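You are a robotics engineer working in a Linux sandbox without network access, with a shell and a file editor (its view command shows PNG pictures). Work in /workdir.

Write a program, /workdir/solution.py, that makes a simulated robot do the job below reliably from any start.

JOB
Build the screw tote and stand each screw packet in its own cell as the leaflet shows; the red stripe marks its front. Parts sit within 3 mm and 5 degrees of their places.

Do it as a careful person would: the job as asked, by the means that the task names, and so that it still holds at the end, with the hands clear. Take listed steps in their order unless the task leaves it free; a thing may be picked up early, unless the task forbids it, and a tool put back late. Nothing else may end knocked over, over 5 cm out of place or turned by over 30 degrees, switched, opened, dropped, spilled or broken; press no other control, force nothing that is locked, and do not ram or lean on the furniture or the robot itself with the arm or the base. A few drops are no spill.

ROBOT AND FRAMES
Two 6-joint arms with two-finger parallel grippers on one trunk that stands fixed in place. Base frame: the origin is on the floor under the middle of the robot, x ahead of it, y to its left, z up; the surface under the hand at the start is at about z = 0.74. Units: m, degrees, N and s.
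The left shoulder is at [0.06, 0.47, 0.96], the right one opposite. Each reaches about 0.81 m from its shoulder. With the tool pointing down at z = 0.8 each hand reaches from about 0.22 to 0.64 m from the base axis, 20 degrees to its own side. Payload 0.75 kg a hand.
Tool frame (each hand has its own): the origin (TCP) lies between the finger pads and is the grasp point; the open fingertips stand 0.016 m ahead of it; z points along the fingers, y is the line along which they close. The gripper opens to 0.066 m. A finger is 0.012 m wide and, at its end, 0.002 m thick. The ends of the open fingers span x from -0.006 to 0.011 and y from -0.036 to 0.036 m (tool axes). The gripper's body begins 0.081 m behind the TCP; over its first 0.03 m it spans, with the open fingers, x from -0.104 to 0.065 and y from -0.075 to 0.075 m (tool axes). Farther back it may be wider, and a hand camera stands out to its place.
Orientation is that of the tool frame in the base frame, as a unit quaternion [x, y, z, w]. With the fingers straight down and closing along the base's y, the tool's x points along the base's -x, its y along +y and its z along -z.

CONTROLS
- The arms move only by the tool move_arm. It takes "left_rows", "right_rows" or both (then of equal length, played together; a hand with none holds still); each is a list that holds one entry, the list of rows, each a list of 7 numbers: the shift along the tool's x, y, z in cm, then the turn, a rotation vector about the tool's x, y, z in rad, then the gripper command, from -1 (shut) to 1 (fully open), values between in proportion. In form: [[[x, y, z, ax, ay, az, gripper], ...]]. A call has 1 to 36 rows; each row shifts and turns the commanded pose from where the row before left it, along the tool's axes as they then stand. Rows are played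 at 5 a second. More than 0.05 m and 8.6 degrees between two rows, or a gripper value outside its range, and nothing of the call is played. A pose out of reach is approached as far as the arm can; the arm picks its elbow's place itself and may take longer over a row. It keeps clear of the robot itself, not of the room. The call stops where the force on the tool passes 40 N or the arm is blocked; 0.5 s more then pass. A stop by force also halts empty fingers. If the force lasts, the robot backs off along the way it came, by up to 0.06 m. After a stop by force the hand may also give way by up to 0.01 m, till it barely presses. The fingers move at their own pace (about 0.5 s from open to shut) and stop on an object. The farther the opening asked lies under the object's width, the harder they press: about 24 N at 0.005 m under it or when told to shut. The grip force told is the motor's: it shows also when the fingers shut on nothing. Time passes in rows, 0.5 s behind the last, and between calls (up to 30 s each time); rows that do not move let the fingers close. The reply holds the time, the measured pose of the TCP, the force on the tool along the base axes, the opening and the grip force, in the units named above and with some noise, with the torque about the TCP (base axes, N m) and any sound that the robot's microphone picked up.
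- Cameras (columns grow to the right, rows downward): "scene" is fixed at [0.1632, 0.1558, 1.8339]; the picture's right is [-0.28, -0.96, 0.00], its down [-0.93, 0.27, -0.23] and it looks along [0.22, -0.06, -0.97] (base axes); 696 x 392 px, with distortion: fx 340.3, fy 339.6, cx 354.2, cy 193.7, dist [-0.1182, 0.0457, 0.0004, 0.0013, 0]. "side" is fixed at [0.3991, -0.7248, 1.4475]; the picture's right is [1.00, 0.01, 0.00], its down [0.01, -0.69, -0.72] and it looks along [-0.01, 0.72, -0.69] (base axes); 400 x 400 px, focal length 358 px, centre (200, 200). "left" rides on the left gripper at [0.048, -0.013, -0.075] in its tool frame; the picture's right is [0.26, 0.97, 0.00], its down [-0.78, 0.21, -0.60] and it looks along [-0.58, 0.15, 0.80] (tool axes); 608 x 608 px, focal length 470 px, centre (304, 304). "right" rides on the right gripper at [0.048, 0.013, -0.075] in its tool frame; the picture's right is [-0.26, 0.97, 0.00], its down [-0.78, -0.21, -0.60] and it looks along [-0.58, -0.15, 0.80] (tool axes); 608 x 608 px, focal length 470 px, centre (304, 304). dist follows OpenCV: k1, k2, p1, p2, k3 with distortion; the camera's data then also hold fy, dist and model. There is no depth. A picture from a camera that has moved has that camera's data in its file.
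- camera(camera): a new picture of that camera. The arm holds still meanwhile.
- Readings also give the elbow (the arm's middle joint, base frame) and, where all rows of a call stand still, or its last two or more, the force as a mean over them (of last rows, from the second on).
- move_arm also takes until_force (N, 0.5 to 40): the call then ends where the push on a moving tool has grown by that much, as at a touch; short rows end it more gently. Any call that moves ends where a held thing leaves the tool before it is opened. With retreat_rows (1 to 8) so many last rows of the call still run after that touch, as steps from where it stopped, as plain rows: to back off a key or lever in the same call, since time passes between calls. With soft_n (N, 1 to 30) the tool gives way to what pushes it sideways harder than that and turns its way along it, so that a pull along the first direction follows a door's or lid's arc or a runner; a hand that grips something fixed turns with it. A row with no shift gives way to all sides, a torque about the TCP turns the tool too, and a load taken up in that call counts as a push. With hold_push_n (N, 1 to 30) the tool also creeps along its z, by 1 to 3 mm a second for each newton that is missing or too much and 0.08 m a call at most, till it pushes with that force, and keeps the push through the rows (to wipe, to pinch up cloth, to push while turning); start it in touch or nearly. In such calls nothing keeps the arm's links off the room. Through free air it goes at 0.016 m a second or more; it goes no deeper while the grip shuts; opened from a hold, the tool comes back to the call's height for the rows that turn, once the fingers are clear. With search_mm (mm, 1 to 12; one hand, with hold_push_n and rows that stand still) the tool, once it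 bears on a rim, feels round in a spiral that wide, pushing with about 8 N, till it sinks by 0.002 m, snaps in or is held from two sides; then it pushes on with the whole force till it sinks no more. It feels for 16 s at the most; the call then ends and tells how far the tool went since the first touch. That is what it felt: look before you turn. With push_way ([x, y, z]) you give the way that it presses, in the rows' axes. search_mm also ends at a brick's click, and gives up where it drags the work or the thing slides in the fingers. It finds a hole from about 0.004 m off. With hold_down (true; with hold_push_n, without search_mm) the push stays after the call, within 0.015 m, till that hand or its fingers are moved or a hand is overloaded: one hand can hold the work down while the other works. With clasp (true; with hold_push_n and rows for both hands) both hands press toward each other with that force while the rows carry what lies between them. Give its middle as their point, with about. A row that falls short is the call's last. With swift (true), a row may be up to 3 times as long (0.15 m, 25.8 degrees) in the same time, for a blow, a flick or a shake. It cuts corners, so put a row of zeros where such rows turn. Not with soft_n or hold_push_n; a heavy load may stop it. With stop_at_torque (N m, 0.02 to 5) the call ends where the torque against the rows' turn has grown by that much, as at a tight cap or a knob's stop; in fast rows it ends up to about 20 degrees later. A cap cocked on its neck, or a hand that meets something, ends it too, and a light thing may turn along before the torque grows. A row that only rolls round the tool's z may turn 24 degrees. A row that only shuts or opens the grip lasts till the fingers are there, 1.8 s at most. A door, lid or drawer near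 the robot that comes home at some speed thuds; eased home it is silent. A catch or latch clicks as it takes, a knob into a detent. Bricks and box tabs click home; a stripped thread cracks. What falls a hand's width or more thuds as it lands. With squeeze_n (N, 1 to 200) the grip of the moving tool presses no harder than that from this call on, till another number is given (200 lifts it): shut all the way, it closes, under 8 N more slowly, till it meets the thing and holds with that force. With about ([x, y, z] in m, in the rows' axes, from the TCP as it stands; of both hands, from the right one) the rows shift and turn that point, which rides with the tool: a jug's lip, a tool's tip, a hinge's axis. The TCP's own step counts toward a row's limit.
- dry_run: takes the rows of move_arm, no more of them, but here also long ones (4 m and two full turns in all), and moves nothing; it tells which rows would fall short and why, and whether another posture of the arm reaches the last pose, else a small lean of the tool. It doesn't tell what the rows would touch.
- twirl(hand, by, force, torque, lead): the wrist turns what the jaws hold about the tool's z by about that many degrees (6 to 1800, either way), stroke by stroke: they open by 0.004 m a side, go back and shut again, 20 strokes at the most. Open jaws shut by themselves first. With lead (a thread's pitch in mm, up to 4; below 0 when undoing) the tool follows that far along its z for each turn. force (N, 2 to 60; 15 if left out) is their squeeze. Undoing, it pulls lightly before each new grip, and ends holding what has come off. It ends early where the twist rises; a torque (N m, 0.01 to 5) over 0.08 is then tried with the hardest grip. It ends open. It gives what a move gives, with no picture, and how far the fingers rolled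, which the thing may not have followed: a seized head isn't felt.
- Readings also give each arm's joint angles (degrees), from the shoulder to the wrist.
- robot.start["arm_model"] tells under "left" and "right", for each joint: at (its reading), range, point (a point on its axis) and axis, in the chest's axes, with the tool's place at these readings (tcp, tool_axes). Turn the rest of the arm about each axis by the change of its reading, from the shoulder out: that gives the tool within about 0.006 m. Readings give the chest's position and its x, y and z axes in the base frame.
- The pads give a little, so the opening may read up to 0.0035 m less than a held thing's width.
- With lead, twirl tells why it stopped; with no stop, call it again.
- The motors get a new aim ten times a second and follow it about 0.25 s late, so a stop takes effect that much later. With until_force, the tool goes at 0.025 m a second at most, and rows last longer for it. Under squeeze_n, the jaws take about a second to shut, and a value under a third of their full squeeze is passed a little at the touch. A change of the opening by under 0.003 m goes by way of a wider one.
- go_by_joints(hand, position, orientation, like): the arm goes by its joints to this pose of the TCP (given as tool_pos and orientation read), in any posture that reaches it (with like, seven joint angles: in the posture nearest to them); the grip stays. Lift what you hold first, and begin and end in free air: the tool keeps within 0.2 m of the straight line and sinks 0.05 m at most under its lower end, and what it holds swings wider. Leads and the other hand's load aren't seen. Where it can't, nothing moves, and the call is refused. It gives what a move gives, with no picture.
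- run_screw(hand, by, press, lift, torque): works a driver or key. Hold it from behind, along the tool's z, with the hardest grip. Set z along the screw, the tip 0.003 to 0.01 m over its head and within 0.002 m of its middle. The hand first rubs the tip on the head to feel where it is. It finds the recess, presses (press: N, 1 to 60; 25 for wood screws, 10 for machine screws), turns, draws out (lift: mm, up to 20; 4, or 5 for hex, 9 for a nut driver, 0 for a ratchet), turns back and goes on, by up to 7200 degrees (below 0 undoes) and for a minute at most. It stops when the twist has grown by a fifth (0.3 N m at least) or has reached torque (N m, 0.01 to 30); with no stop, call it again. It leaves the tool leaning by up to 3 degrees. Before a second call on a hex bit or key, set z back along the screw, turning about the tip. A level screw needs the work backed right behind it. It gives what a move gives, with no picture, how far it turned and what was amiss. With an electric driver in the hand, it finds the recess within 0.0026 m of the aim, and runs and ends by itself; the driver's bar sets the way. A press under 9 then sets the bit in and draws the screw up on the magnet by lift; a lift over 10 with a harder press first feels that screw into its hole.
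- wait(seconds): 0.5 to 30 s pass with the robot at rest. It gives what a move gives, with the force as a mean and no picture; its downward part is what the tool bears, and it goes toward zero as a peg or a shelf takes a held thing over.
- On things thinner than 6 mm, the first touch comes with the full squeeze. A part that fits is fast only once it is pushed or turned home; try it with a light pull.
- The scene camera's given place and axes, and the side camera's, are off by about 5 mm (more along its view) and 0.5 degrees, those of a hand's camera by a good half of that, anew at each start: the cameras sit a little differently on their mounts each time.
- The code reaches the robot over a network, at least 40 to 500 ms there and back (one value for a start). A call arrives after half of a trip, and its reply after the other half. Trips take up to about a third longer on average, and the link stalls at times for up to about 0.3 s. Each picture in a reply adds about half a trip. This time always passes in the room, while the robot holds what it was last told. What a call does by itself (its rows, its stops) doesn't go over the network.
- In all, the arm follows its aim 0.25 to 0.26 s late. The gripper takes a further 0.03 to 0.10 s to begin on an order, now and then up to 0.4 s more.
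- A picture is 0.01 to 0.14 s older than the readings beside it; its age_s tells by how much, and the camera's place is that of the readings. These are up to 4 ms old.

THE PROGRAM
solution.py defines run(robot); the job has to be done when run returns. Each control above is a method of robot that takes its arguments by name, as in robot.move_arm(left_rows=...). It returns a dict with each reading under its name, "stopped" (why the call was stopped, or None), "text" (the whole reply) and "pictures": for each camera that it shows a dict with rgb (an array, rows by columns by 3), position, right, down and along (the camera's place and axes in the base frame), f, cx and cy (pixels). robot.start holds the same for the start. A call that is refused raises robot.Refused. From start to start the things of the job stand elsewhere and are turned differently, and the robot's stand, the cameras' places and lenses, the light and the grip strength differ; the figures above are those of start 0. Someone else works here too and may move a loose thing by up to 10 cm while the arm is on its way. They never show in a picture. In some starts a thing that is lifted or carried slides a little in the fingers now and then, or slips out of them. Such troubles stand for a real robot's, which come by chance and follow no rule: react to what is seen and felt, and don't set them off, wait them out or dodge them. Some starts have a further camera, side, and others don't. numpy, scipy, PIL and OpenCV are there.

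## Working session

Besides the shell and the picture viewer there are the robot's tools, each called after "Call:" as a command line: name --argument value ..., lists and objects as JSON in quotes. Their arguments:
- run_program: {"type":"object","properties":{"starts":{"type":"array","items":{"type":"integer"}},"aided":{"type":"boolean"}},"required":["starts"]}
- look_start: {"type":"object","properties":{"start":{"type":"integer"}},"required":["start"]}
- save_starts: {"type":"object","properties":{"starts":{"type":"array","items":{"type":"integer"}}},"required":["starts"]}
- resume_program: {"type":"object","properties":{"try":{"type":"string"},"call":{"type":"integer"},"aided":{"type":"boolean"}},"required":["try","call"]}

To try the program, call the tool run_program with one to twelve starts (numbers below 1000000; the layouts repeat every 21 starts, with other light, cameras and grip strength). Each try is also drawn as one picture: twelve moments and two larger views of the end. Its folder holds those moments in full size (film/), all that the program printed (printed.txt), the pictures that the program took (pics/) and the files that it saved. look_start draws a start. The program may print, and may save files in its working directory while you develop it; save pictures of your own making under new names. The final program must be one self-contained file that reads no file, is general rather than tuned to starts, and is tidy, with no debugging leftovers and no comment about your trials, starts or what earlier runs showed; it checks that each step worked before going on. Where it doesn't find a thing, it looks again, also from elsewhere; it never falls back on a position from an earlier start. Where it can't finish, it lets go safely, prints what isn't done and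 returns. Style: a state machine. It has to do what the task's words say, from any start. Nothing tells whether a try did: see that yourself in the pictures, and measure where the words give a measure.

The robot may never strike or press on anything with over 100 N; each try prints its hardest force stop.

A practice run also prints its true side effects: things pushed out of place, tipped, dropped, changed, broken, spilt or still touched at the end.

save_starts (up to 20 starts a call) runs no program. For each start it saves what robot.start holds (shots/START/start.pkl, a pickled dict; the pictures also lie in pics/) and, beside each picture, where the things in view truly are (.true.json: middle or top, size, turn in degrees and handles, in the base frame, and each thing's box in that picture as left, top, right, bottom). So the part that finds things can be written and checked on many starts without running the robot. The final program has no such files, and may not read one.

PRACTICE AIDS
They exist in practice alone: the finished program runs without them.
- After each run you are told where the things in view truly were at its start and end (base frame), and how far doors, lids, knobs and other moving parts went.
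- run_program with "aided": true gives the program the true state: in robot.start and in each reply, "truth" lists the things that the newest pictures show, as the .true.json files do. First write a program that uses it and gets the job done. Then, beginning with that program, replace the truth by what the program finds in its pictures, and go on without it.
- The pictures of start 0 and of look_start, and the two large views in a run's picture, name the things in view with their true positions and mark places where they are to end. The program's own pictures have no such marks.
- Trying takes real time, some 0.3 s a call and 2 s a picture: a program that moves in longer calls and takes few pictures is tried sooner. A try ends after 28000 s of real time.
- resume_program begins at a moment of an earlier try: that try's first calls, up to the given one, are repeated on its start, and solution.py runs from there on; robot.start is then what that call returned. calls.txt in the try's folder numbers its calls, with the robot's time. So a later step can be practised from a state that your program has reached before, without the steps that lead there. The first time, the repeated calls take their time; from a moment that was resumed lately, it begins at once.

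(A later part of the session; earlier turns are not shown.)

```bash
cd /workdir && cat src/e_arm.py src/f_room.py
```

```text
# ---------------------------------------------------------------------------------------------
# The arms
# ---------------------------------------------------------------------------------------------

UPPER_ARM, FOREARM, HAND = np.array([.05955, 0, .3]), .3, .1997
JOINT_AXES = (2, 1, 1, 0, 1, 0)
LINKS = (IDENTITY, shift(UPPER_ARM) @ about(1, -math.pi / 2), shift(FOREARM * X), IDENTITY, IDENTITY,
         shift(HAND * X) @ about(1, math.pi / 2))
LOWEST, HIGHEST = np.array([[-165, -60, 30, -166, 12, -166], [165, 65, 160, 166, 119, 166]]) * DEG
OPEN = .066
FINGERTIP = np.array([2.9, 0, 16]) * MM
CAMERA_MOUNTS = {'left': motion(np.array([.04828, -.01274, -.07438, -.5445, -.4188, 1.2634])),
                 'right': motion(np.array([.04837, .01282, -.07484, -.4492, -.5831, 1.7600]))}
# A finger's sections in mm: z, its inner and outer face, and its two rims.
FINGER = np.array([[16, 0, 1.5, -2.1, 7.9], [-30, 5, 22, -20, 17], [-41, 6.2, 25, -24, 22], [-50, 7, 26, -28, 30],
                   [-61, 7.5, 26, -30, 30], [-72, 7.5, 26, -21, 20]])
# Balls that hold the rest of the hand: x, y, z and radius in mm.
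HAND_BALLS = np.array([*[(x, y, -85, 14) for x in (-9, 9) for y in range(-68, 69, 17)],
                       (52, -12, -86, 23), (52, 12, -86, 23), (30, 0, -105, 25), (-88, 0, -116, 32),
                       (-52, 0, -122, 28), (0, 0, -125, 42), (0, 0, -160, 44), (0, 0, -200, 48)]) * MM


def chain(joints):
    """The frames of the six joints and of the tool, from the shoulder."""
    frames = [np.broadcast_to(IDENTITY, joints.shape[:-1] + (4, 4))]
    for i, (axis, link) in enumerate(zip(JOINT_AXES, LINKS)):
        frames.append(frames[-1] @ about(axis, joints[..., i]) @ link)
    return frames


def unchain(pose):
    """The joint angles for a tool pose; the arm is stretched toward one that is out of reach."""
    wrist = pose[..., :3, 3] - HAND * pose[..., :3, 2]
    span, upper = np.clip(norm(wrist, axis=-1), .05, .603), norm(UPPER_ARM)
    waist, rise = np.arctan2(wrist[..., 1], wrist[..., 0]), np.arcsin(unit(wrist)[..., 2])
    shoulder = math.atan2(UPPER_ARM[2], UPPER_ARM[0]) - rise
    shoulder -= np.arccos((upper ** 2 + span ** 2 - FOREARM ** 2) / (2 * upper * span))
    pitch = np.arccos((FOREARM ** 2 + span ** 2 - upper ** 2) / (2 * FOREARM * span)) - rise
    rest = about(1, -pitch) @ about(2, -waist) @ pose @ about(1, -math.pi / 2)
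    return np.stack([waist, shoulder, pitch + math.pi / 2 - shoulder, np.arctan2(rest[..., 1, 0], -rest[..., 2, 0]),
                     np.arccos(np.clip(rest[..., 0, 0], -1, 1)), np.arctan2(rest[..., 0, 1], rest[..., 0, 2])], -1)


def twists(frames):
    """The motion that each joint gives to everything beyond it."""
    axes = np.array([frame[:3, axis] for frame, axis in zip(frames, JOINT_AXES)])
    return np.c_[np.cross([frame[:3, 3] for frame in frames[:6]], axes), axes].T


def burden(joints):
    """The torque of the arm's own weight at each joint."""
    frames = chain(joints)
    torque, moves = np.zeros(6), twists(frames)
    for link, point, mass in ((2, (-.075, 0, .04), .8), (3, (-.115, 0, 0), .73), (6, (-.02, 0, -.1), .7)):
        lift = moves[2] + np.cross(moves[3:].T, carry(frames[link], np.array(point)))[:, 2]
        torque[:link] -= 9.81 * mass * lift[:link]
    return torque


def finger_section(z, side, width):
    inner, outer, left, right = (np.interp(-z, -FINGER[:, 0], column) for column in FINGER.T[1:])
    return (grid((left, right), (inner, outer), [z]) * MM + width / 2 * Y) * [1, side, 1]


@functools.lru_cache(maxsize=256)
def hand_balls(width):
    balls = []
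    for side, z in itertools.product((-1, 1), (15.3, 13, 10, 6, 1, -5, -12, -20, -29, -38, -47, -57, -66)):
        corners = finger_section(z, side, width)
        low, high = corners.min(0), corners.max(0)
        radius = (high[1] - low[1]) / 2
        balls += [(x, low[1] + radius, low[2], radius) for x in np.linspace(low[0] + radius, high[0] - radius, 3)]
    return np.vstack([balls, HAND_BALLS])


class Stopped(Trouble):
    """The robot ended a move early."""


class Arm:
    """An arm whose true pose differs from its readings, and whose joints stick within a dead band."""
    DRIFT = spread(.35, .08)

    def __init__(self, robot, belief, side):
        self.robot, self.belief, self.side = robot, belief, side
        self.outward = 1 if side == 'left' else -1
        self.signs = np.array([-self.outward, 1, 1, -self.outward, 1, -self.outward])
        self.shoulder = np.array([.06, .47 * self.outward, .96])
        self.base = Frame(belief, None, shift(self.shoulder), spread((6, 6, 4), .35))
        self.zeros = belief.add(np.array([1.2, .7, .7, 3, 2.5, 3.5]) * DEG)
        self.sag = belief.add(np.array([.01, .05, .12, .3, .3, 1.5]) * DEG)
        self.drift = Frame(belief, self, IDENTITY, self.DRIFT)
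        self.tool = Frame(belief, self.drift, IDENTITY, self.DRIFT)
        self.camera = Frame(belief, self.tool, CAMERA_MOUNTS[side], spread(3.3, .3))
        self.other = self.held = self.joints = self.command = self.lesson = None
        self.claims = []    # joint angles that the other arm has to leave room for
        self.grip = OPEN
        self.bias = np.zeros((2, 6))    # learnt: where each joint stops, going down and going up
        self.read(robot.start)

    @property
    def error(self):
        return self.belief.mean[self.zeros] + self.belief.mean[self.sag] * self.torque

    @property
    def pose(self):
        return self.base.pose @ chain(self.joints + self.error)[-1]

    def jacobian(self):
        out, moves = self.base.jacobian(), adjoint(self.base.pose) @ twists(chain(self.joints + self.error))
        out[:, self.zeros], out[:, self.sag] = moves, moves * self.torque
        return out

    def tool_at(self, joints):
        return self.base.pose @ chain(joints + self.error)[-1] @ self.drift.local @ self.tool.local

    def solve(self, poses):
        """The readings that put the tool at these poses."""
        return unchain(inverse(self.base.pose) @ poses @ inverse(self.drift.local @ self.tool.local)) - self.error

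    @staticmethod
    def leeway(joints):
        """How far the joints are inside their ranges; below zero the pose is out of reach."""
        return np.minimum(joints - LOWEST, HIGHEST - joints).min(-1)

    def balls(self, joints, width):
        """The middles and radii of balls that hold the hand and the arm."""
        frames, base, hand = chain(joints + self.error), self.base.pose, hand_balls(round(width, 4))
        steps = np.linspace(0, 1, 7)[:-1, None]
        tool = base @ frames[6] @ self.drift.local @ self.tool.local
        middles = [carry(tool, hand[:, :3]), carry(base @ frames[2], steps * FOREARM * X),
                   carry(base @ frames[2], (1 - steps) * [-UPPER_ARM[2], 0, UPPER_ARM[0]])[..., 3:, :]]
        return np.concatenate(middles, -2), np.r_[hand[:, 3], [.045] * 9]

    def note(self, joints, sigmas):
        moved = 0 if self.joints is None else norm(joints - self.joints)
        self.joints, self.torque = joints, burden(joints)
        self.belief.fade(self.drift.slot, math.exp(-moved / 1.5), self.DRIFT)
        self.belief.fade(self.tool.slot, 0, sigmas)

    def read(self, reply):
        """Merges the joint readings with the tool's, whose noise is independent of theirs."""
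        self.angles = list(reply[f'{self.side}_joint angles'])
        joints = np.delete(self.angles, 2) * DEG * self.signs
        told = shift(reply[f'{self.side}_tool_pos'])
        told[:3, :3] = Rotation.from_quat(reply[f'{self.side}_orientation']).as_matrix()
        frames, sigmas = chain(joints), spread(.3, .115)
        tool = shift(self.shoulder) @ frames[-1]
        slopes = np.vstack([adjoint(inverse(frames[-1])) @ twists(frames) / sigmas[:, None], np.eye(6) / (.06 * DEG)])
        self.note(joints + np.linalg.lstsq(slopes, np.r_[offset(tool, told) / sigmas, np.zeros(6)], None)[0],
                  spread(.27, .06))
        self.width = reply[f'{self.side}_width']

    def photograph(self):
        """A picture; its camera data tell the joints more finely than the readings do."""
        picture = self.robot.camera(camera=self.side)['pictures'][self.side]
        joints = unchain(shift(-self.shoulder) @ camera_pose(picture) @ inverse(CAMERA_MOUNTS[self.side]))
        if np.abs(joints - self.joints).max() < 10 * DEG:
            self.note(joints, spread(.05, .015))
            self.learn(.85)
        return picture

    def band(self, joints):
        """How far each joint ends from its command, after going down and after going up."""
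        load = burden(joints)[1]
        middle = np.array([0, -.1 + .235 * load, .25, 0, .1, 0]) * DEG
        half = np.array([.15, .42 + .118 * load, .45, .25, .25, .15]) * DEG
        return middle + np.array([half, -half]) + self.bias

    def neutral(self, joints):
        return joints - self.band(joints).mean(0)

    def sync(self):
        """Gives the arm a known command that leaves it where it is."""
        joints = self.neutral(self.joints)
        pose = shift(self.shoulder) @ chain(joints)[-1]
        self.command = self.joints
        with contextlib.suppress(self.robot.Refused):
            self.read(self.robot.go_by_joints(hand=self.side, position=pose[:3, 3].tolist(), like=self.angles,
                                              orientation=Rotation.from_matrix(pose[:3, :3]).as_quat().tolist()))
            self.command = joints

    def send(self, commands):
        """Plays joint commands as rows of the tool. Returns the text of the last reply."""
        if self.command is None:
            self.sync()
        points, self.lesson = [self.command], None
        for goal in commands:
            step = offset(chain(points[-1])[-1], chain(goal)[-1])
            points.extend(np.linspace(points[-1], goal, 2 + int(max(norm(step[:3]) / .046, norm(step[3:]) / .142)))[1:])
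        poses = chain(np.array(points))[-1]
        rows = np.c_[offset(poses[:-1], poses[1:]) * [100, 100, 100, 1, 1, 1],
                     np.full(len(poses) - 1, np.clip(2 * self.grip / OPEN - 1, -1, 1))].tolist()
        for first in range(0, len(rows), 36):
            self.command = None
            reply = self.robot.move_arm(**{f'{self.side}_rows': [rows[first:first + 36]]})
            self.read(reply)
            self.other.read(reply)
            if reply['stopped'] or 'out of reach' in reply['text']:
                raise Stopped(f'the {self.side} arm stopped: {reply["stopped"] or "out of reach"}')
        self.command = points[-1]
        return reply['text']

    def commands(self, path):
        """The commands that lead the joints along a path, across their dead bands."""
        out, at, way = [], self.joints, np.zeros(6)
        for joints in path:
            moving = np.abs(joints - at) > .012 * DEG
            way, at = np.where(moving, np.sign(joints - at), way), np.where(moving, joints, at)
            down, up = self.band(joints)
            out.append(joints - (down * (1 - way) + up * (1 + way)) / 2)
        return out, way

    def follow(self, path, free=True):
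        """Moves along a path and ends in the middle of the dead band, where the arm does not creep."""
        commands, way = self.commands(path)
        text = self.send(commands + [commands[-1], self.neutral(path[-1])])
        self.lesson = (self.bias, path[-1], way) if free else None
        self.learn(.5)
        return text

    def learn(self, share):
        if self.lesson:
            bias, goal, way = self.lesson
            self.bias = bias + share * np.clip(self.joints - goal, -.6 * DEG, .6 * DEG) * [way < 0, way > 0]

    def line(self, pose, step, start):
        """The joints along a straight line to a tool pose."""
        whole = offset(start, pose)
        count = 1 + int((norm(whole[:3]) + .1 * norm(whole[3:])) / step)
        path = self.solve(start @ motion(np.linspace(0, 1, count + 1)[1:, None] * whole))
        if self.leeway(path).min() < -7 * DEG or np.abs(np.diff(path, axis=0)).max(initial=0) > 45 * DEG:
            raise Trouble(f'the {self.side} arm cannot follow a line there')
        return path

    def glide(self, *poses, step=.012, free=True):
        starts = [self.tool.pose, *poses]
        return self.follow(np.concatenate([self.line(end, step, start) for start, end in zip(starts, poses)]), free)

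    def settle(self, pose, within=.8 * MM):
        for _ in range(3):
            if norm(offset(self.tool.pose, pose)[:3]) > within:
                self.glide(pose)

    def set_grip(self, width):
        if width != self.grip:
            self.grip = width
            self.send([self.neutral(self.joints)] * 2)


def camera_pose(picture):
    pose = shift(picture['position'])
    pose[:3, :3] = Rotation.from_matrix(np.array([picture[k] for k in ('right', 'down', 'along')]).T).as_matrix()
    return pose
# ---------------------------------------------------------------------------------------------
# The room: finding the things and keeping track of them
# ---------------------------------------------------------------------------------------------

WORK_AREA = np.array([[.17, -.75], [.86, .8]])
BASE_PLATE = (Shape('plate', 'wood').box(200, 620, -100, 0), shift([-.03, 0, .835]))
PEDESTAL = Shape('pedestal', 'wood').box(75, 75, -130, -20)
TABLE, LEAFLET_WIDTH = (.73, 1.3), .42
LEAFLET = functools.reduce(lambda shape, rise: shape.box(220, 100, rise, rise + 50, y=97 + .25 * rise, painted=False),
                           range(0, 300, 50), Shape('leaflet', 'wood'))
GOOD_FIT = .6      # the share of a thing's edge points that must lie on edges in the picture


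class Room:
    def __init__(self, robot):
        self.robot, self.belief = robot, Belief()
        self.arms = left, right = [Arm(robot, self.belief, side) for side in ('left', 'right')]
        left.other, right.other = right, left
        self.overhead = Frame(self.belief, None, camera_pose(robot.start['pictures']['scene']), spread((5, 5, 10), .5))
        self.floor, self.rack, self.holder = (Thing(self.belief, shape) for shape in (FLOOR, RACK, HOLDER))
        self.boards = [Thing(self.belief, shape) for shape, _ in RACK_SLOTS]
        self.small = [Thing(self.belief, shape) for shape in (*PACKETS.values(), RAIL, RAIL, POST, POST, POST, POST)]
        self.things = [self.floor, self.rack, self.holder, *self.boards, *self.small]
        self.table = np.array([[.35, -.4], [.75, .5]])      # two corners of what is known to be table
        self.leaflet = None     # its shape and pose
        self.phantoms = []      # shapes and poses that a look from close by has disproved
        for board, (_, slot) in zip(self.boards, RACK_SLOTS):
            board.reset(self.rack, slot, spread((.5, .15, .1), .12))

    @property
    def present(self):
        return [thing for thing in self.things if thing.found]

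    def family(self, root):
        return [root] + [thing for thing in self.things if thing.parent is root]

    def solids(self, without=()):
        fixed = [BASE_PLATE] + [(PEDESTAL, shift(arm.shoulder)) for arm in self.arms]
        return Solids(fixed + [self.leaflet] * bool(self.leaflet) +
                      [(thing.shape, thing.pose) for thing in self.present if thing not in without])

    def inside_table(self, points):
        """How far the points lie inside the table's outline."""
        return np.minimum(points[..., :2] - self.table[0], self.table[1] - points[..., :2]).min(-1)

    def view(self, picture, frame):
        view = View(picture, frame)
        for arm in self.arms:
            own = frame is arm.camera
            margin = int(7 + 4 * arm.camera.doubt(arm.tool)[:3].max() / MM) if own else 1 + 3 * bool(frame.parent)
            for side, levels in itertools.product((-1, 1), itertools.pairwise(FINGER[:, 0])):
                corners = np.vstack([finger_section(z, side, arm.width) for z in levels])
                view.cover(carry(arm.tool.pose, corners), margin)
            if not own:
                middles, radii = arm.balls(arm.joints, arm.width)
                view.cover_balls(middles[radii > .012], radii[radii > .012])
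        points = grid(np.arange(.2, .85, .015), np.arange(-.6, .7, .015), [TABLE_Z])
        points = points[(self.inside_table(points) > .01) & view.shows(view.pixels(points))]
        points = points[some(len(points), 500)]
        view.balance(points[~self.solids().hide(frame.pose[:3, 3], points)])
        return view

    def overview(self):
        return self.view(self.robot.camera(camera='scene')['pictures']['scene'], self.overhead)

    def look(self, *arms):
        pictures = [arm.photograph() for arm in arms]
        return [self.view(picture, arm.camera) for picture, arm in zip(pictures, arms)]

    def map_table(self, view):
        """Finds the table's rims and the leaflet's foot in the overhead picture."""
        def step(points, way, low, high):
            ahead, behind = view.pixels(points + way), view.pixels(points - way)
            bright, dark = (np.clip(view.image[view.index(pixels)][..., 2], low, high) for pixels in (ahead, behind))
            return np.mean(np.clip(bright - dark, -.08, .08) * view.shows(ahead) * view.shows(behind), axis=-1)

        xs, ys = np.arange(.19, .42, .004), np.arange(-.2, .3, .004)
        front = xs[step(xs[:, None, None] * X + grid([0], np.arange(-.4, .5, .01), [TABLE_Z]), .006 * X, .1, .45).argmax()]
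        rims = ys[:, None, None] * Y + grid(front + np.arange(.03, .68, .01), [0], [TABLE_Z])
        middle = ys[sum(step(rims + side * TABLE[1] / 2 * Y, -side * .006 * Y, .1, .45) for side in (-1, 1)).argmax()]
        self.table = np.array([[front, middle - TABLE[1] / 2], [front + TABLE[0], middle + TABLE[1] / 2]])

        def rate(poses, blur):
            foot = carry(poses, grid(np.linspace(-1, 1, 60) * LEAFLET_WIDTH / 2, [0], [0]))
            return sum(step(foot, way * poses[:, None, :3, 1], .56, .7) for way in (blur, blur, .02, .05)) / 4

        def shake(poses, blur):
            return poses @ motion(RANDOM.normal(size=(len(poses), 6)) * blur * [2, .5, 0, 0, 0, 3])

        places = grid(front + np.arange(.25, .65, .02), middle + np.arange(-.3, .3, .04), np.arange(-20, 21, 5) * DEG)
        guesses = shift(places * [1, 1, 0] + TABLE_Z * Z) @ about(2, places[:, 2] - math.pi / 2)
        pose, score = anneal(guesses, rate, shake, (.025, .015, .01, .006, .004), 750)
        if score < .03:
            raise Trouble('the leaflet is not in view')
        self.leaflet = LEAFLET, pose

    def taken(self, view, without):
        """The pixels that show known things."""
        mask = np.zeros_like(view.covered)
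        known = [(thing.shape, thing.pose) for thing in self.present if thing not in without]
        for shape, pose in known + self.phantoms * (view.frame is self.overhead):
            for corners in carry(pose, shape.corners).reshape(-1, 8, 3):
                view.cover(corners, 1, mask)
        return mask

    def looks(self, view, thing):
        """The shape of a thing with all that sits on it."""
        group = self.family(thing)
        if len(group) == 1:
            return thing.shape
        whole, inward = Shape(thing.shape.kind, 'wood'), inverse(thing.pose)
        eye = carry(inward, view.frame.pose[:3, 3]) if thing.found or thing.astray else Z
        for part in group:
            others = Solids((other.shape, inward @ other.pose) for other in group if other is not part)
            whole.add(part.shape, inward @ part.pose, functools.partial(others.hide, eye))
        return whole

    def spot(self, view, shape, taken, attitude, level=TABLE_Z, near=None, count=2500):
        """The best pose of a shape that rests on a level, anywhere or near a point, and its score."""
        free = (view.tint(shape.tint) & ((taken | view.covered) == 0)).astype(np.uint8)
        depth = cv2.distanceTransform(free, cv2.DIST_L2, 3)
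        pixels = np.argwhere(depth > 1.2)
        if len(pixels) < 4:
            return IDENTITY, 0
        pixels = pixels[RANDOM.integers(len(pixels), size=20000)]
        points = view.ground(pixels[:, ::-1], level - rotate(attitude, shape.corners - shape.middle)[:, 2].min())
        keep = self.inside_table(points) > .008 if near is None else norm((points - near)[:, :2], axis=1) < shape.size
        keep &= (points[:, :2] > WORK_AREA[0]).all(1) & (points[:, :2] < WORK_AREA[1]).all(1)
        chosen = np.flatnonzero(keep)[:2 * count]
        chosen = chosen[~Solids([self.leaflet]).hide(view.frame.pose[:3, 3], points[chosen])]
        if not len(chosen):
            return IDENTITY, 0
        chosen = np.resize(chosen, count)
        guesses = shape.resting(about(2, RANDOM.uniform(0, 2 * math.pi, count)) @ attitude, points[chosen], level)
        return view.search(shape, guesses, taken)

    def sight(self, view, thing, near=None):
        """The best pose of a thing on the table, in the holder or in the rack, and its score."""
        shape, taken = self.looks(view, thing), self.taken(view, self.family(thing))
        options = [self.spot(view, shape, taken, attitude, near=near)
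                   for attitude in (shape.attitudes if thing.astray else [IDENTITY])]
        for host, places in ((self.holder, HOLDER_SLOTS), (self.rack, RACK_SLOTS)):
            poses = [host.pose @ local for kind, local in places if kind is shape and host.found]
            poses = [pose for pose in poses if near is None or norm((pose[:3, 3] - near)[:2]) < .6 * shape.size]
            if poses:
                options.append(view.search(shape, np.array(poses), self.taken(view, [thing, host]), count=200))
        return max(options, key=lambda option: option[1])

    def adopt(self, view, thing, pose):
        """Believes that the thing is where the picture shows it."""
        pose = thing.shape.nearest(pose, thing.pose)
        thing.reset(None, pose, spread(.1, .1))
        thing.loosen(spread((40, 40, 0), (0, 0, 20)), shift(thing.middle))
        pixel = norm(pose[:3, 3] - view.frame.pose[:3, 3]) / view.focal[0]
        error = 1.2 * pixel + MM
        thing.pin(view.frame, pose, [error, error, 1, 1, 1, 2 * error / thing.shape.size], shift(thing.middle))
        thing.found, thing.checked = True, False
        thing.facing[:] = 0

    def discover(self, view, thing):
        """Looks for a thing whose place is not known."""
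        pose, thing.score = self.sight(view, thing)
        if thing.score > .4:
            self.adopt(view, thing, pose)
            for board in self.family(thing)[1:]:
                board.found = board.checked = True
        return thing.found

    def lose(self, thing):
        self.phantoms += [(thing.shape, thing.pose)] * (thing.parent is None and thing not in (self.floor, self.rack))
        thing.attach(None)
        thing.found, thing.checked, thing.astray = False, False, True

    def review(self):
        """Looks from overhead whether the loose things are still where they were."""
        view = self.overview()
        for thing in self.present:
            if thing.parent is None and len(self.family(thing)) == 1 and thing is not self.rack:
                shown, tinted = view.painted(thing, self.solids([thing]))
                if shown > .8 and tinted < .3:
                    thing.checked = False
                    self.discover(view, thing)

    def examine(self, view, thing):
        """Settles from close by how a thing stands that has been seen from afar."""
        pose, score = self.sight(view, thing, thing.middle)
        if score > .3:
            self.adopt(view, thing, pose)
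            thing.checked = self.follow(view, [thing]).quality > GOOD_FIT
        return thing.checked

    def follow(self, view, things, slacks=()):
        """Fits things to a picture, allowing ever larger moves of the first if they do not fit well."""
        fit, cov = Fit(view, things, self.present), self.belief.cov
        for slack in slacks:
            if fit.quality < .85:
                self.belief.cov = cov.copy()
                things[0].loosen(*slack)
                wider = Fit(view, things, self.present)
                if wider.merit > max(fit.merit + .1, GOOD_FIT):
                    fit, cov = wider, self.belief.cov
                self.belief.cov = cov
        if fit.quality > GOOD_FIT:
            fit.accept()
            if view.frame.parent:
                self.vote(view, things[0])
        return fit

    def vote(self, view, thing):
        """Gathers evidence of which way a post's grooves face, or which end of a packet bears the label."""
        facings = np.array(thing.shape.facings)
        if len(facings) == 1:
            return
        solids, eye = Solids.of(self.present), view.frame.pose[:3, 3]
        marks = np.zeros(len(facings))
        for i, pose in enumerate(thing.pose @ facings):
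            side = rotate(pose, Y) @ unit(eye - thing.middle)
            if thing.shape is POST:
                marks[i] = view.groove(pose, solids)
            elif abs(side) > .25:
                points = carry(pose, grid(range(-20, 21, 4), [math.copysign(21, side)], range(11, 18, 2)) * MM)
                pixels = view.pixels(points)
                at = view.index(pixels[view.shows(pixels) & ~solids.hide(eye, points)])
                marks[i] = (1 - 2.0 * view.tint(thing.shape.tint)[at]).sum() / 25
        thing.facing += marks + np.roll(marks, -1) if thing.shape is POST else marks
        best = thing.facing.argmax()
        if best:
            thing.relabel(facings[best])
            thing.facing = np.roll(thing.facing, -best)

    def confirm(self, view, thing):
        """Whether a hand's picture shows the thing about where it is believed to be."""
        if thing.checked or thing.shape.size > .06:
            thing.loosen(spread(.3, .3))
            slacks = [(spread((size, size, .1), (.1, .1, size / thing.shape.size / 15)), shift(thing.middle)) for size in (2, 8)]
            thing.checked = self.follow(view, self.family(thing), slacks).quality > GOOD_FIT
        return thing.checked or thing.parent is None and self.examine(view, thing)

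    def rest(self, thing):
        """Believes that a thing has come to rest on the table."""
        pose, flat = thing.pose, level(thing.pose)
        pose = thing.shape.resting(about(2, heading(pose @ inverse(flat))) @ flat, thing.middle)
        thing.reset(None, pose, spread(.1, .1))
        thing.loosen(spread((2, 2, 0), (0, 0, 2)), shift(thing.middle))

    def track(self, view, without=()):
        """Updates all that shows well in a hand's picture."""
        eye = view.frame.pose[:3, 3]
        for thing in self.present:
            if thing.parent is None and thing not in without and norm(thing.middle - eye) < .3 + 2 * thing.shape.size:
                group = self.family(thing)
                shown, _ = view.painted(thing, Solids.of(t for t in self.present if t not in group))
                if thing in (self.floor, self.rack):
                    if shown > .15:
                        thing.checked |= self.follow(view, group).quality > GOOD_FIT
                elif shown > .6 and thing.checked:
                    self.follow(view, [thing])
                elif shown > .9 and view.frame.doubt()[3:].max() < .7 * DEG:
                    self.examine(view, thing)
```

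```bash
cd /workdir && cat src/c_belief.py src/y_log.py src/x_draw.py t_dry.py build.py
```

```text
# ---------------------------------------------------------------------------------------------
# What is believed about the room and the robot: an extended Kalman filter over a tree of frames
# ---------------------------------------------------------------------------------------------

class Belief:
    def __init__(self):
        self.mean = np.zeros(0)
        self.cov = np.zeros((0, 0))

    def add(self, sigmas):
        start = len(self.mean)
        self.mean = np.r_[self.mean, np.zeros(6)]
        self.cov = np.pad(self.cov, (0, 6))
        self.cov[start:, start:] = np.diag(sigmas ** 2)
        return slice(start, start + 6)

    def fade(self, slot, keep, sigmas):
        """Keeps that share of what is known of a variable."""
        self.mean[slot] *= keep
        self.cov[slot] *= keep
        self.cov[:, slot] *= keep
        self.cov[slot, slot] += np.diag(sigmas ** 2) * (1 - keep ** 2)

    def measure(self, jacobian, residual, sigmas):
        cross = self.cov @ jacobian.T
        gain = cross @ np.linalg.inv(jacobian @ cross + np.diag(np.square(sigmas)))
        self.mean += gain @ residual
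        self.cov -= gain @ cross.T
        self.cov = (self.cov + self.cov.T) / 2


class Frame:
    """An uncertain pose within its parent frame, or within the room where it has none."""

    def __init__(self, belief, parent, anchor, sigmas):
        self.belief, self.parent, self.anchor = belief, parent, anchor
        self.slot = belief.add(sigmas)

    @property
    def local(self):
        return self.anchor @ motion(self.belief.mean[self.slot])

    @property
    def pose(self):
        return self.parent.pose @ self.local if self.parent else self.local

    def inherited(self):
        return self.parent.jacobian() if self.parent else np.zeros((6, len(self.belief.mean)))

    def jacobian(self):
        """How the frame moves in the room with each variable of the belief."""
        out = self.inherited()
        out[:, self.slot] += adjoint(self.pose)
        return out

    def relative_jacobian(self, other):
        return adjoint(inverse(self.pose)) @ (self.jacobian() - (other.jacobian() if other else 0))

    def doubt(self, other=None):
        """The standard deviations of the pose against another frame."""
        jacobian = self.relative_jacobian(other)
        return np.sqrt(np.abs(np.diag(jacobian @ self.belief.cov @ jacobian.T)))

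    def reset(self, parent, local, sigmas):
        self.parent, self.anchor = parent, local
        self.belief.fade(self.slot, 0, sigmas)

    def attach(self, parent):
        """From now on the frame moves with this parent."""
        pose, change, belief = self.pose, self.relative_jacobian(parent), self.belief
        belief.cov[self.slot] = change @ belief.cov
        belief.cov[:, self.slot] = belief.cov @ change.T
        belief.mean[self.slot] = 0
        self.parent, self.anchor = parent, inverse(parent.pose) @ pose if parent else pose

    def loosen(self, sigmas, pivot=None):
        """Allows for a move of unknown direction, in the frame's own axes or those of a pivot."""
        root = np.diag(sigmas) if pivot is None else adjoint(inverse(self.pose) @ pivot) * sigmas
        self.belief.cov[self.slot, self.slot] += root @ root.T

    def relabel(self, step):
        """Moves the frame by a known step in its own axes."""
        self.attach(self.parent)
        change, cov = adjoint(inverse(step)), self.belief.cov
        cov[self.slot] = change @ cov[self.slot]
        cov[:, self.slot] = cov[:, self.slot] @ change.T
        self.anchor = self.anchor @ step

    def pin(self, other, pose, sigmas, pivot=None):
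        """Takes in that the frame is at this pose, which is tied to the other frame."""
        change = np.eye(6) if pivot is None else adjoint(inverse(pivot) @ self.pose)
        self.belief.measure(change @ self.relative_jacobian(other), change @ offset(self.pose, pose), sigmas)


class Thing(Frame):
    def __init__(self, belief, shape):
        super().__init__(belief, None, IDENTITY, spread(1, 1))
        self.shape, self.name = shape, shape.name
        self.found = False      # its place is known at least roughly
        self.checked = False    # a hand's camera has seen it there
        self.astray = False     # it has gone missing, and may have fallen over
        self.seat = None        # its place on the tote, once it sits there
        self.facing = np.zeros(len(shape.facings))      # votes for each way round

    @property
    def middle(self):
        return carry(self.pose, self.shape.middle)

    @property
    def facing_known(self):
        return len(self.facing) == 1 or self.facing[0] - self.facing[1:].max() >= 1


class Solids:
    """The boxes of some shapes at some poses."""

    def __init__(self, placed):
        placed = list(placed)
        poses = np.concatenate([pose @ shift(shape.boxes[:, 0]) for shape, pose in placed] + [np.zeros((0, 4, 4))])
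        self.half = np.concatenate([shape.boxes[:, 1] for shape, _ in placed] + [np.zeros((0, 3))])
        self.middle, self.inward = poses[:, :3, 3], inverse(poses)
        self.extent = dot(np.abs(poses[:, :3, :3]), self.half[:, None])

    @classmethod
    def of(cls, things):
        return cls((thing.shape, thing.pose) for thing in things)

    def near(self, points, margin):
        return ((self.middle - self.extent < points.max(0) + margin) &
                (self.middle + self.extent > points.min(0) - margin)).all(1)

    def distance(self, points, limit=.08):
        """From each point to the nearest box, up to a limit; below zero inside one."""
        near = self.near(points, limit)
        beyond = np.abs(carry(self.inward[near], points)) - self.half[near, None]
        outside = np.maximum(beyond, 0)
        return (np.sqrt(dot(outside, outside)) + np.minimum(beyond.max(-1), 0)).min(0, initial=limit)

    def hide(self, eye, points):
        """Which of the points lie behind a box as seen from the eye."""
        near = self.near(np.vstack([points, eye]), 0)
        start, half = carry(self.inward[near], eye)[:, None], self.half[near, None] - .3 * MM
        way = carry(self.inward[near], points) - start + 1e-12
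        first, second = (-half - start) / way, (half - start) / way
        enter, leave = np.minimum(first, second).max(-1), np.maximum(first, second).min(-1)
        return (np.maximum(enter, 0) < np.minimum(leave, 1)).any(0)
import time as _t,traceback as _tb,os as _os
np.set_printoptions(linewidth=200,suppress=True,precision=2)
class DEV: n=1;t=0;job=None;f=None;pic=0;moves=[];stop=None;truth=None;robot=None;views=[];t0=_t.time();resume=None;exp=None
def log(*a):
    if DEV.f is None: DEV.f=open('log.txt','w')
    print(f'[{DEV.n} {DEV.t:.0f}]',*a,file=DEV.f,flush=True)
def six(v): return np.r_[v[:3]/MM,v[3:]/DEG].round(2)
def flush():
    for name,v,room,pic in DEV.views:
        cv2.imwrite(f'o{name}.jpg',draw(v,room.present),[1,88])
    DEV.views.clear()
class Proxy:
    def __init__(s,r): s.r=r;s.start=r.start;s.Refused=r.Refused
    def __getattr__(s,k):
        def f(**kw):
            if k!='camera': flush()
            r=getattr(s.r,k)(**kw);DEV.n+=1;DEV.t=r.get('time_s',DEV.t)
            if k=='camera': DEV.truth=r.get('truth');r['pictures'][kw['camera']]['n']=DEV.n
            else:
                DEV.last=r;odd={a:b for a,b in r.items() if not a.startswith(('left_','right_','chest','text','time_s','pictures','truth')) and b and 'joints allow' not in a}
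                if odd: log('REPLY',odd,r['text'][:300].replace('\n',' | ') if r['stopped'] else '')
            return r
        return f
def wrap(cls,name):
    def deco(fn):
        old=getattr(cls,name);new=lambda s,*a,**k:fn(old,s,*a,**k);new.__name__=name;setattr(cls,name,new)
    return deco
@wrap(Room,'view')
def _(old,s,pic,frame):
    v=old(s,pic,frame);v.n=pic.get('n',0);DEV.views.append((f'{v.n:04d}',v,s,pic))
    s2=s.belief.cov;s.belief.cov=s2.astype(np.float32) if 0 else s2
    open(f'v{v.n:04d}.snap','wb').write(freeze((s,frame,{k:x for k,x in pic.items() if k!='rgb'}),DEV.robot));return v
@wrap(Room,'follow')
def _(old,s,v,th,*a):
    b=inverse(v.frame.pose)@th[0].pose;f=old(s,v,th,*a)
    log(f'    fit@{v.n} {th[0].name} n{f.count} q{f.quality:.2f} z{f.state@f.state:.0f}',six(offset(b,inverse(v.frame.pose)@th[0].pose)).round(1));return f
@wrap(Room,'sight')
def _(old,s,v,th,*a):
    r=old(s,v,th,*a);log(f'    sight@{v.n} {th.name} {r[1]:.2f}',r[0][:3,3]/MM);return r
@wrap(Arm,'follow')
def _(old,s,path,*a,**k):
    q=s.joints;c,way=s.commands(path);r=old(s,path,*a,**k);DEV.moves.append((s.side,DEV.n,q,path[-1],c[-1],way,s.joints,s.held and s.held.name,len(path),path[-1]-(path[-2] if len(path)>1 else q)))
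    log(f'      move {s.side} rows{len(path)} to',(s.tool.pose[:3,3]/MM).round(1),'err',((s.tool.pose-s.tool_at(path[-1]))[:3,3]/MM).round(1),'dq',(s.joints-path[-1])/DEG,'w',s.width);return r
@wrap(Planner,'carry')
def _(old,s,th,*a,**k):
    t=_t.process_time();m=old(s,th,*a,**k);ln=lambda p:round(math.degrees(math.acos(np.clip(-(p@m.grasp)[2,2],-1,1))))
    log(f'  PLAN {th.name} {m.arm.side} from',(th.middle/MM).round(),'to',(m.target[:3,3]/MM).round(),'lean',ln(th.pose),ln(m.target),'at',(carry(m.grasp,PINCH)/MM).round(),'w',m.width,'final',m.final,s.note,f'{_t.process_time()-t:.1f}s');return m
@wrap(Insertion,'look')
def _(old,s,*a):
    r=old(s,*a);log('  ERR',s.thing.name,r,six(s.error),'sd',six(s.thing.doubt(s.floor)));return r
def _state(name):
    @wrap(Job,name)
    def _(old,s):
        log('STATE',name,s.thing and s.thing.name,f'real {_t.time()-DEV.t0:.0f} cpu {_t.process_time():.0f}');open(f's{DEV.n:04d}_{name}.snap','wb').write(freeze(s,DEV.robot))
        if name in('choose','tidy') and s.thing and s.thing.seat: log('  SEATED',s.thing.name,six(offset(s.thing.seat.local,s.thing.local)))
        if DEV.stop and DEV.stop(s,name): raise KeyboardInterrupt
        try: return old(s)
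        except (Trouble,DEV.robot.Refused) as e: log('TROUBLE',e,[f.name for f in _tb.extract_tb(e.__traceback__) if f.name not in('_','<lambda>')]);raise
for _n in [k for k,v in vars(Job).items() if callable(v) and v.__code__.co_argcount==1 and k not in('run','floor_way','headway','decide','after_setback') and k[0]!='_']: _state(_n)
def run(robot):
    DEV.robot=robot=Proxy(robot)
    try:
        if DEV.resume:
            import base64;job=thaw(base64.b64decode(DEV.resume),robot)
        else: job=Job(robot)
        DEV.job=job
        DEV.exp(job) if DEV.exp else job.run()
    except KeyboardInterrupt: pass
    except Exception as e: log('CRASH',repr(e),[f'{f.name}:{f.line}' for f in _tb.extract_tb(e.__traceback__) if f.name not in('_','<lambda>','run')][-3:]);print('CRASH',repr(e))
    flush();pickle.dump(DEV.moves,open('moves.pkl','wb'));log('END',f'real {_t.time()-DEV.t0:.0f}')
import pickle,io,zlib
def draw(view,things,scale=1,focus=None):
    im=np.clip(view.image[...,::-1].clip(0)**.8*255,0,255).astype(np.uint8)
    im=cv2.resize(im,None,fx=scale,fy=scale,interpolation=cv2.INTER_CUBIC)
    cs,_=cv2.findContours(cv2.resize(view.covered,None,fx=scale,fy=scale,interpolation=0),cv2.RETR_LIST,cv2.CHAIN_APPROX_SIMPLE);cv2.drawContours(im,cs,-1,(255,128,0),1)
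    so=Solids.of(things)
    for t in (focus or things):
        ch=view.visible(t.shape,t.pose,so)
        if not len(ch): continue
        p,n,_,_=view.outline(t.shape,t.pose,ch);u=view.project(p);d,f=view.trace(u,n,2)[:2]
        for a,b,c in zip(u,d,f): cv2.circle(im,tuple((((a+.5)*scale-.5)*16).astype(int)),14,(0,255,0) if c and abs(b)<.9 else (255,0,255),-1,cv2.LINE_AA,4)
    return im
class _P(pickle.Pickler):
    def persistent_id(s,o):
        if isinstance(o,(Shape,type)):
            for k,v in globals().items():
                if v is o and k!='Rotation': return k
            for k,v in PACKETS.items():
                if v is o: return 'P'+':'+k
        if o is s.robot: return 'robot'
class _U(pickle.Unpickler):
    def persistent_load(s,k): return s.robot if k=='robot' else PACKETS[k[2:]] if k[:2]=='P:' else globals()[k]
def freeze(o,robot):
    f=io.BytesIO();p=_P(f);p.robot=robot;p.dump(o);return zlib.compress(f.getvalue(),1)
def thaw(b,robot=None):
    u=_U(io.BytesIO(zlib.decompress(b)));u.robot=robot;return u.load()
Arm.claims=[];Arm.lesson=None
Job.sites=None;Job.floor_near=False
"""t_dry.py snapglob... : runs the job from a snapshot with ideal arms and no vision"""
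from dev import *
import traceback
class F: quality=1.
L=[];N=collections.Counter()
def follow(s,path,free=True):
    path=np.array(path);N['rows']+=len(path)+4.5;N['calls']+=1
    if s.leeway(path).min()<-4*DEG: L.append(f'!range{s.leeway(path).min()/DEG:.0f}')
    if Planner.apart(s,path).min()<.02: L.append(f'!apart{Planner.apart(s,path).min()/MM:.0f}')
    s.joints=path[-1];s.torque=burden(s.joints);return ''
def set_grip(s,w): s.grip=w;s.width=w or N['w']
def confirm(s,v,t): t.checked=True;t.facing[0]=9;t.attach(t.parent);t.belief.fade(t.slot,0,spread(.05,.05));return True
def look(s,*arms): N['pics']+=len(arms);return [types.SimpleNamespace(frame=a.camera) for a in arms]
Arm.follow=follow;Arm.set_grip=set_grip;Room.confirm=confirm;Room.look=look;Room.track=Room.review=lambda *a:None;Room.follow=lambda *a:F
op=Hands.pick
def pick(s,t,m):
    N['w']=m.width;ln=lambda p:round(math.degrees(math.acos(np.clip(-(p@m.grasp)[2,2],-1,1))))
    L.append(f'{t.name[:3]}{m.arm.side[0].upper()}{ln(t.pose) or ""}{"/%d"%ln(m.target) if ln(m.target)!=ln(t.pose) else ""}{"" if m.final else "*"}');op(s,t,m)
Hands.pick=pick
opu=Hands.push_tote
def push(s,w): L.append(f'push{(w[:2]*1000).round()}');opu(s,w)
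Hands.push_tote=push
oa=Job.after_setback
def after(s):
    e=sys.exc_info()[1];L.append(f'\n  !!{e} {[f.name for f in traceback.extract_tb(e.__traceback__)][1:]}');N['sb']+=1;open(f'/tmp/fail{N["name"]}_{N["sb"]}.snap','wb').write(freeze(s,s.room.robot))
    return oa(s) if N['sb']<3 else None
Job.after_setback=after;S.print=lambda *a:None
def go(job,name):
    [b.reset(job.room.rack,s[1],spread(.1,.1)) for b,s in zip(job.room.boards,RACK_SLOTS) if b.parent is job.room.rack]
    L.clear();N.clear();N['name']=name;t=time.process_time();job.run()
    print(name,' '.join(L),f"| open {sum(not s.thing for s in job.seats)} real~{(N['rows']*.13+N['calls']*.3+N['pics']*2.3)/60:.0f}min cpu{time.process_time()-t:.0f}",flush=True)
if __name__=='__main__':
    for f in sys.argv[1:]: go(thaw(open(f,'rb').read(),Fake(None)),f.split('/')[1][9:])
"""build.py final | build.py [-r snapfile] [-x extra.py] [-s 'stop expr of (j,n)']"""
import sys,glob,base64
a=sys.argv[1:];s='\n\n'.join(open(f).read() for f in sorted(glob.glob('src/[a-w]_*.py')))
if a!=['final']:
    s+='\n\n'+open('src/x_draw.py').read()+open('src/y_log.py').read();o=dict(zip(a[::2],a[1::2]))
    if '-x' in o: s+=open(o['-x']).read()
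    if '-s' in o: s+=f"DEV.stop=lambda j,n:{o['-s']}\n"
    if '-r' in o: s+=f"DEV.resume={base64.b64encode(open(o['-r'],'rb').read())!r}\n"
compile(s,'solution.py','exec');open('solution.py','w').write(s)
```

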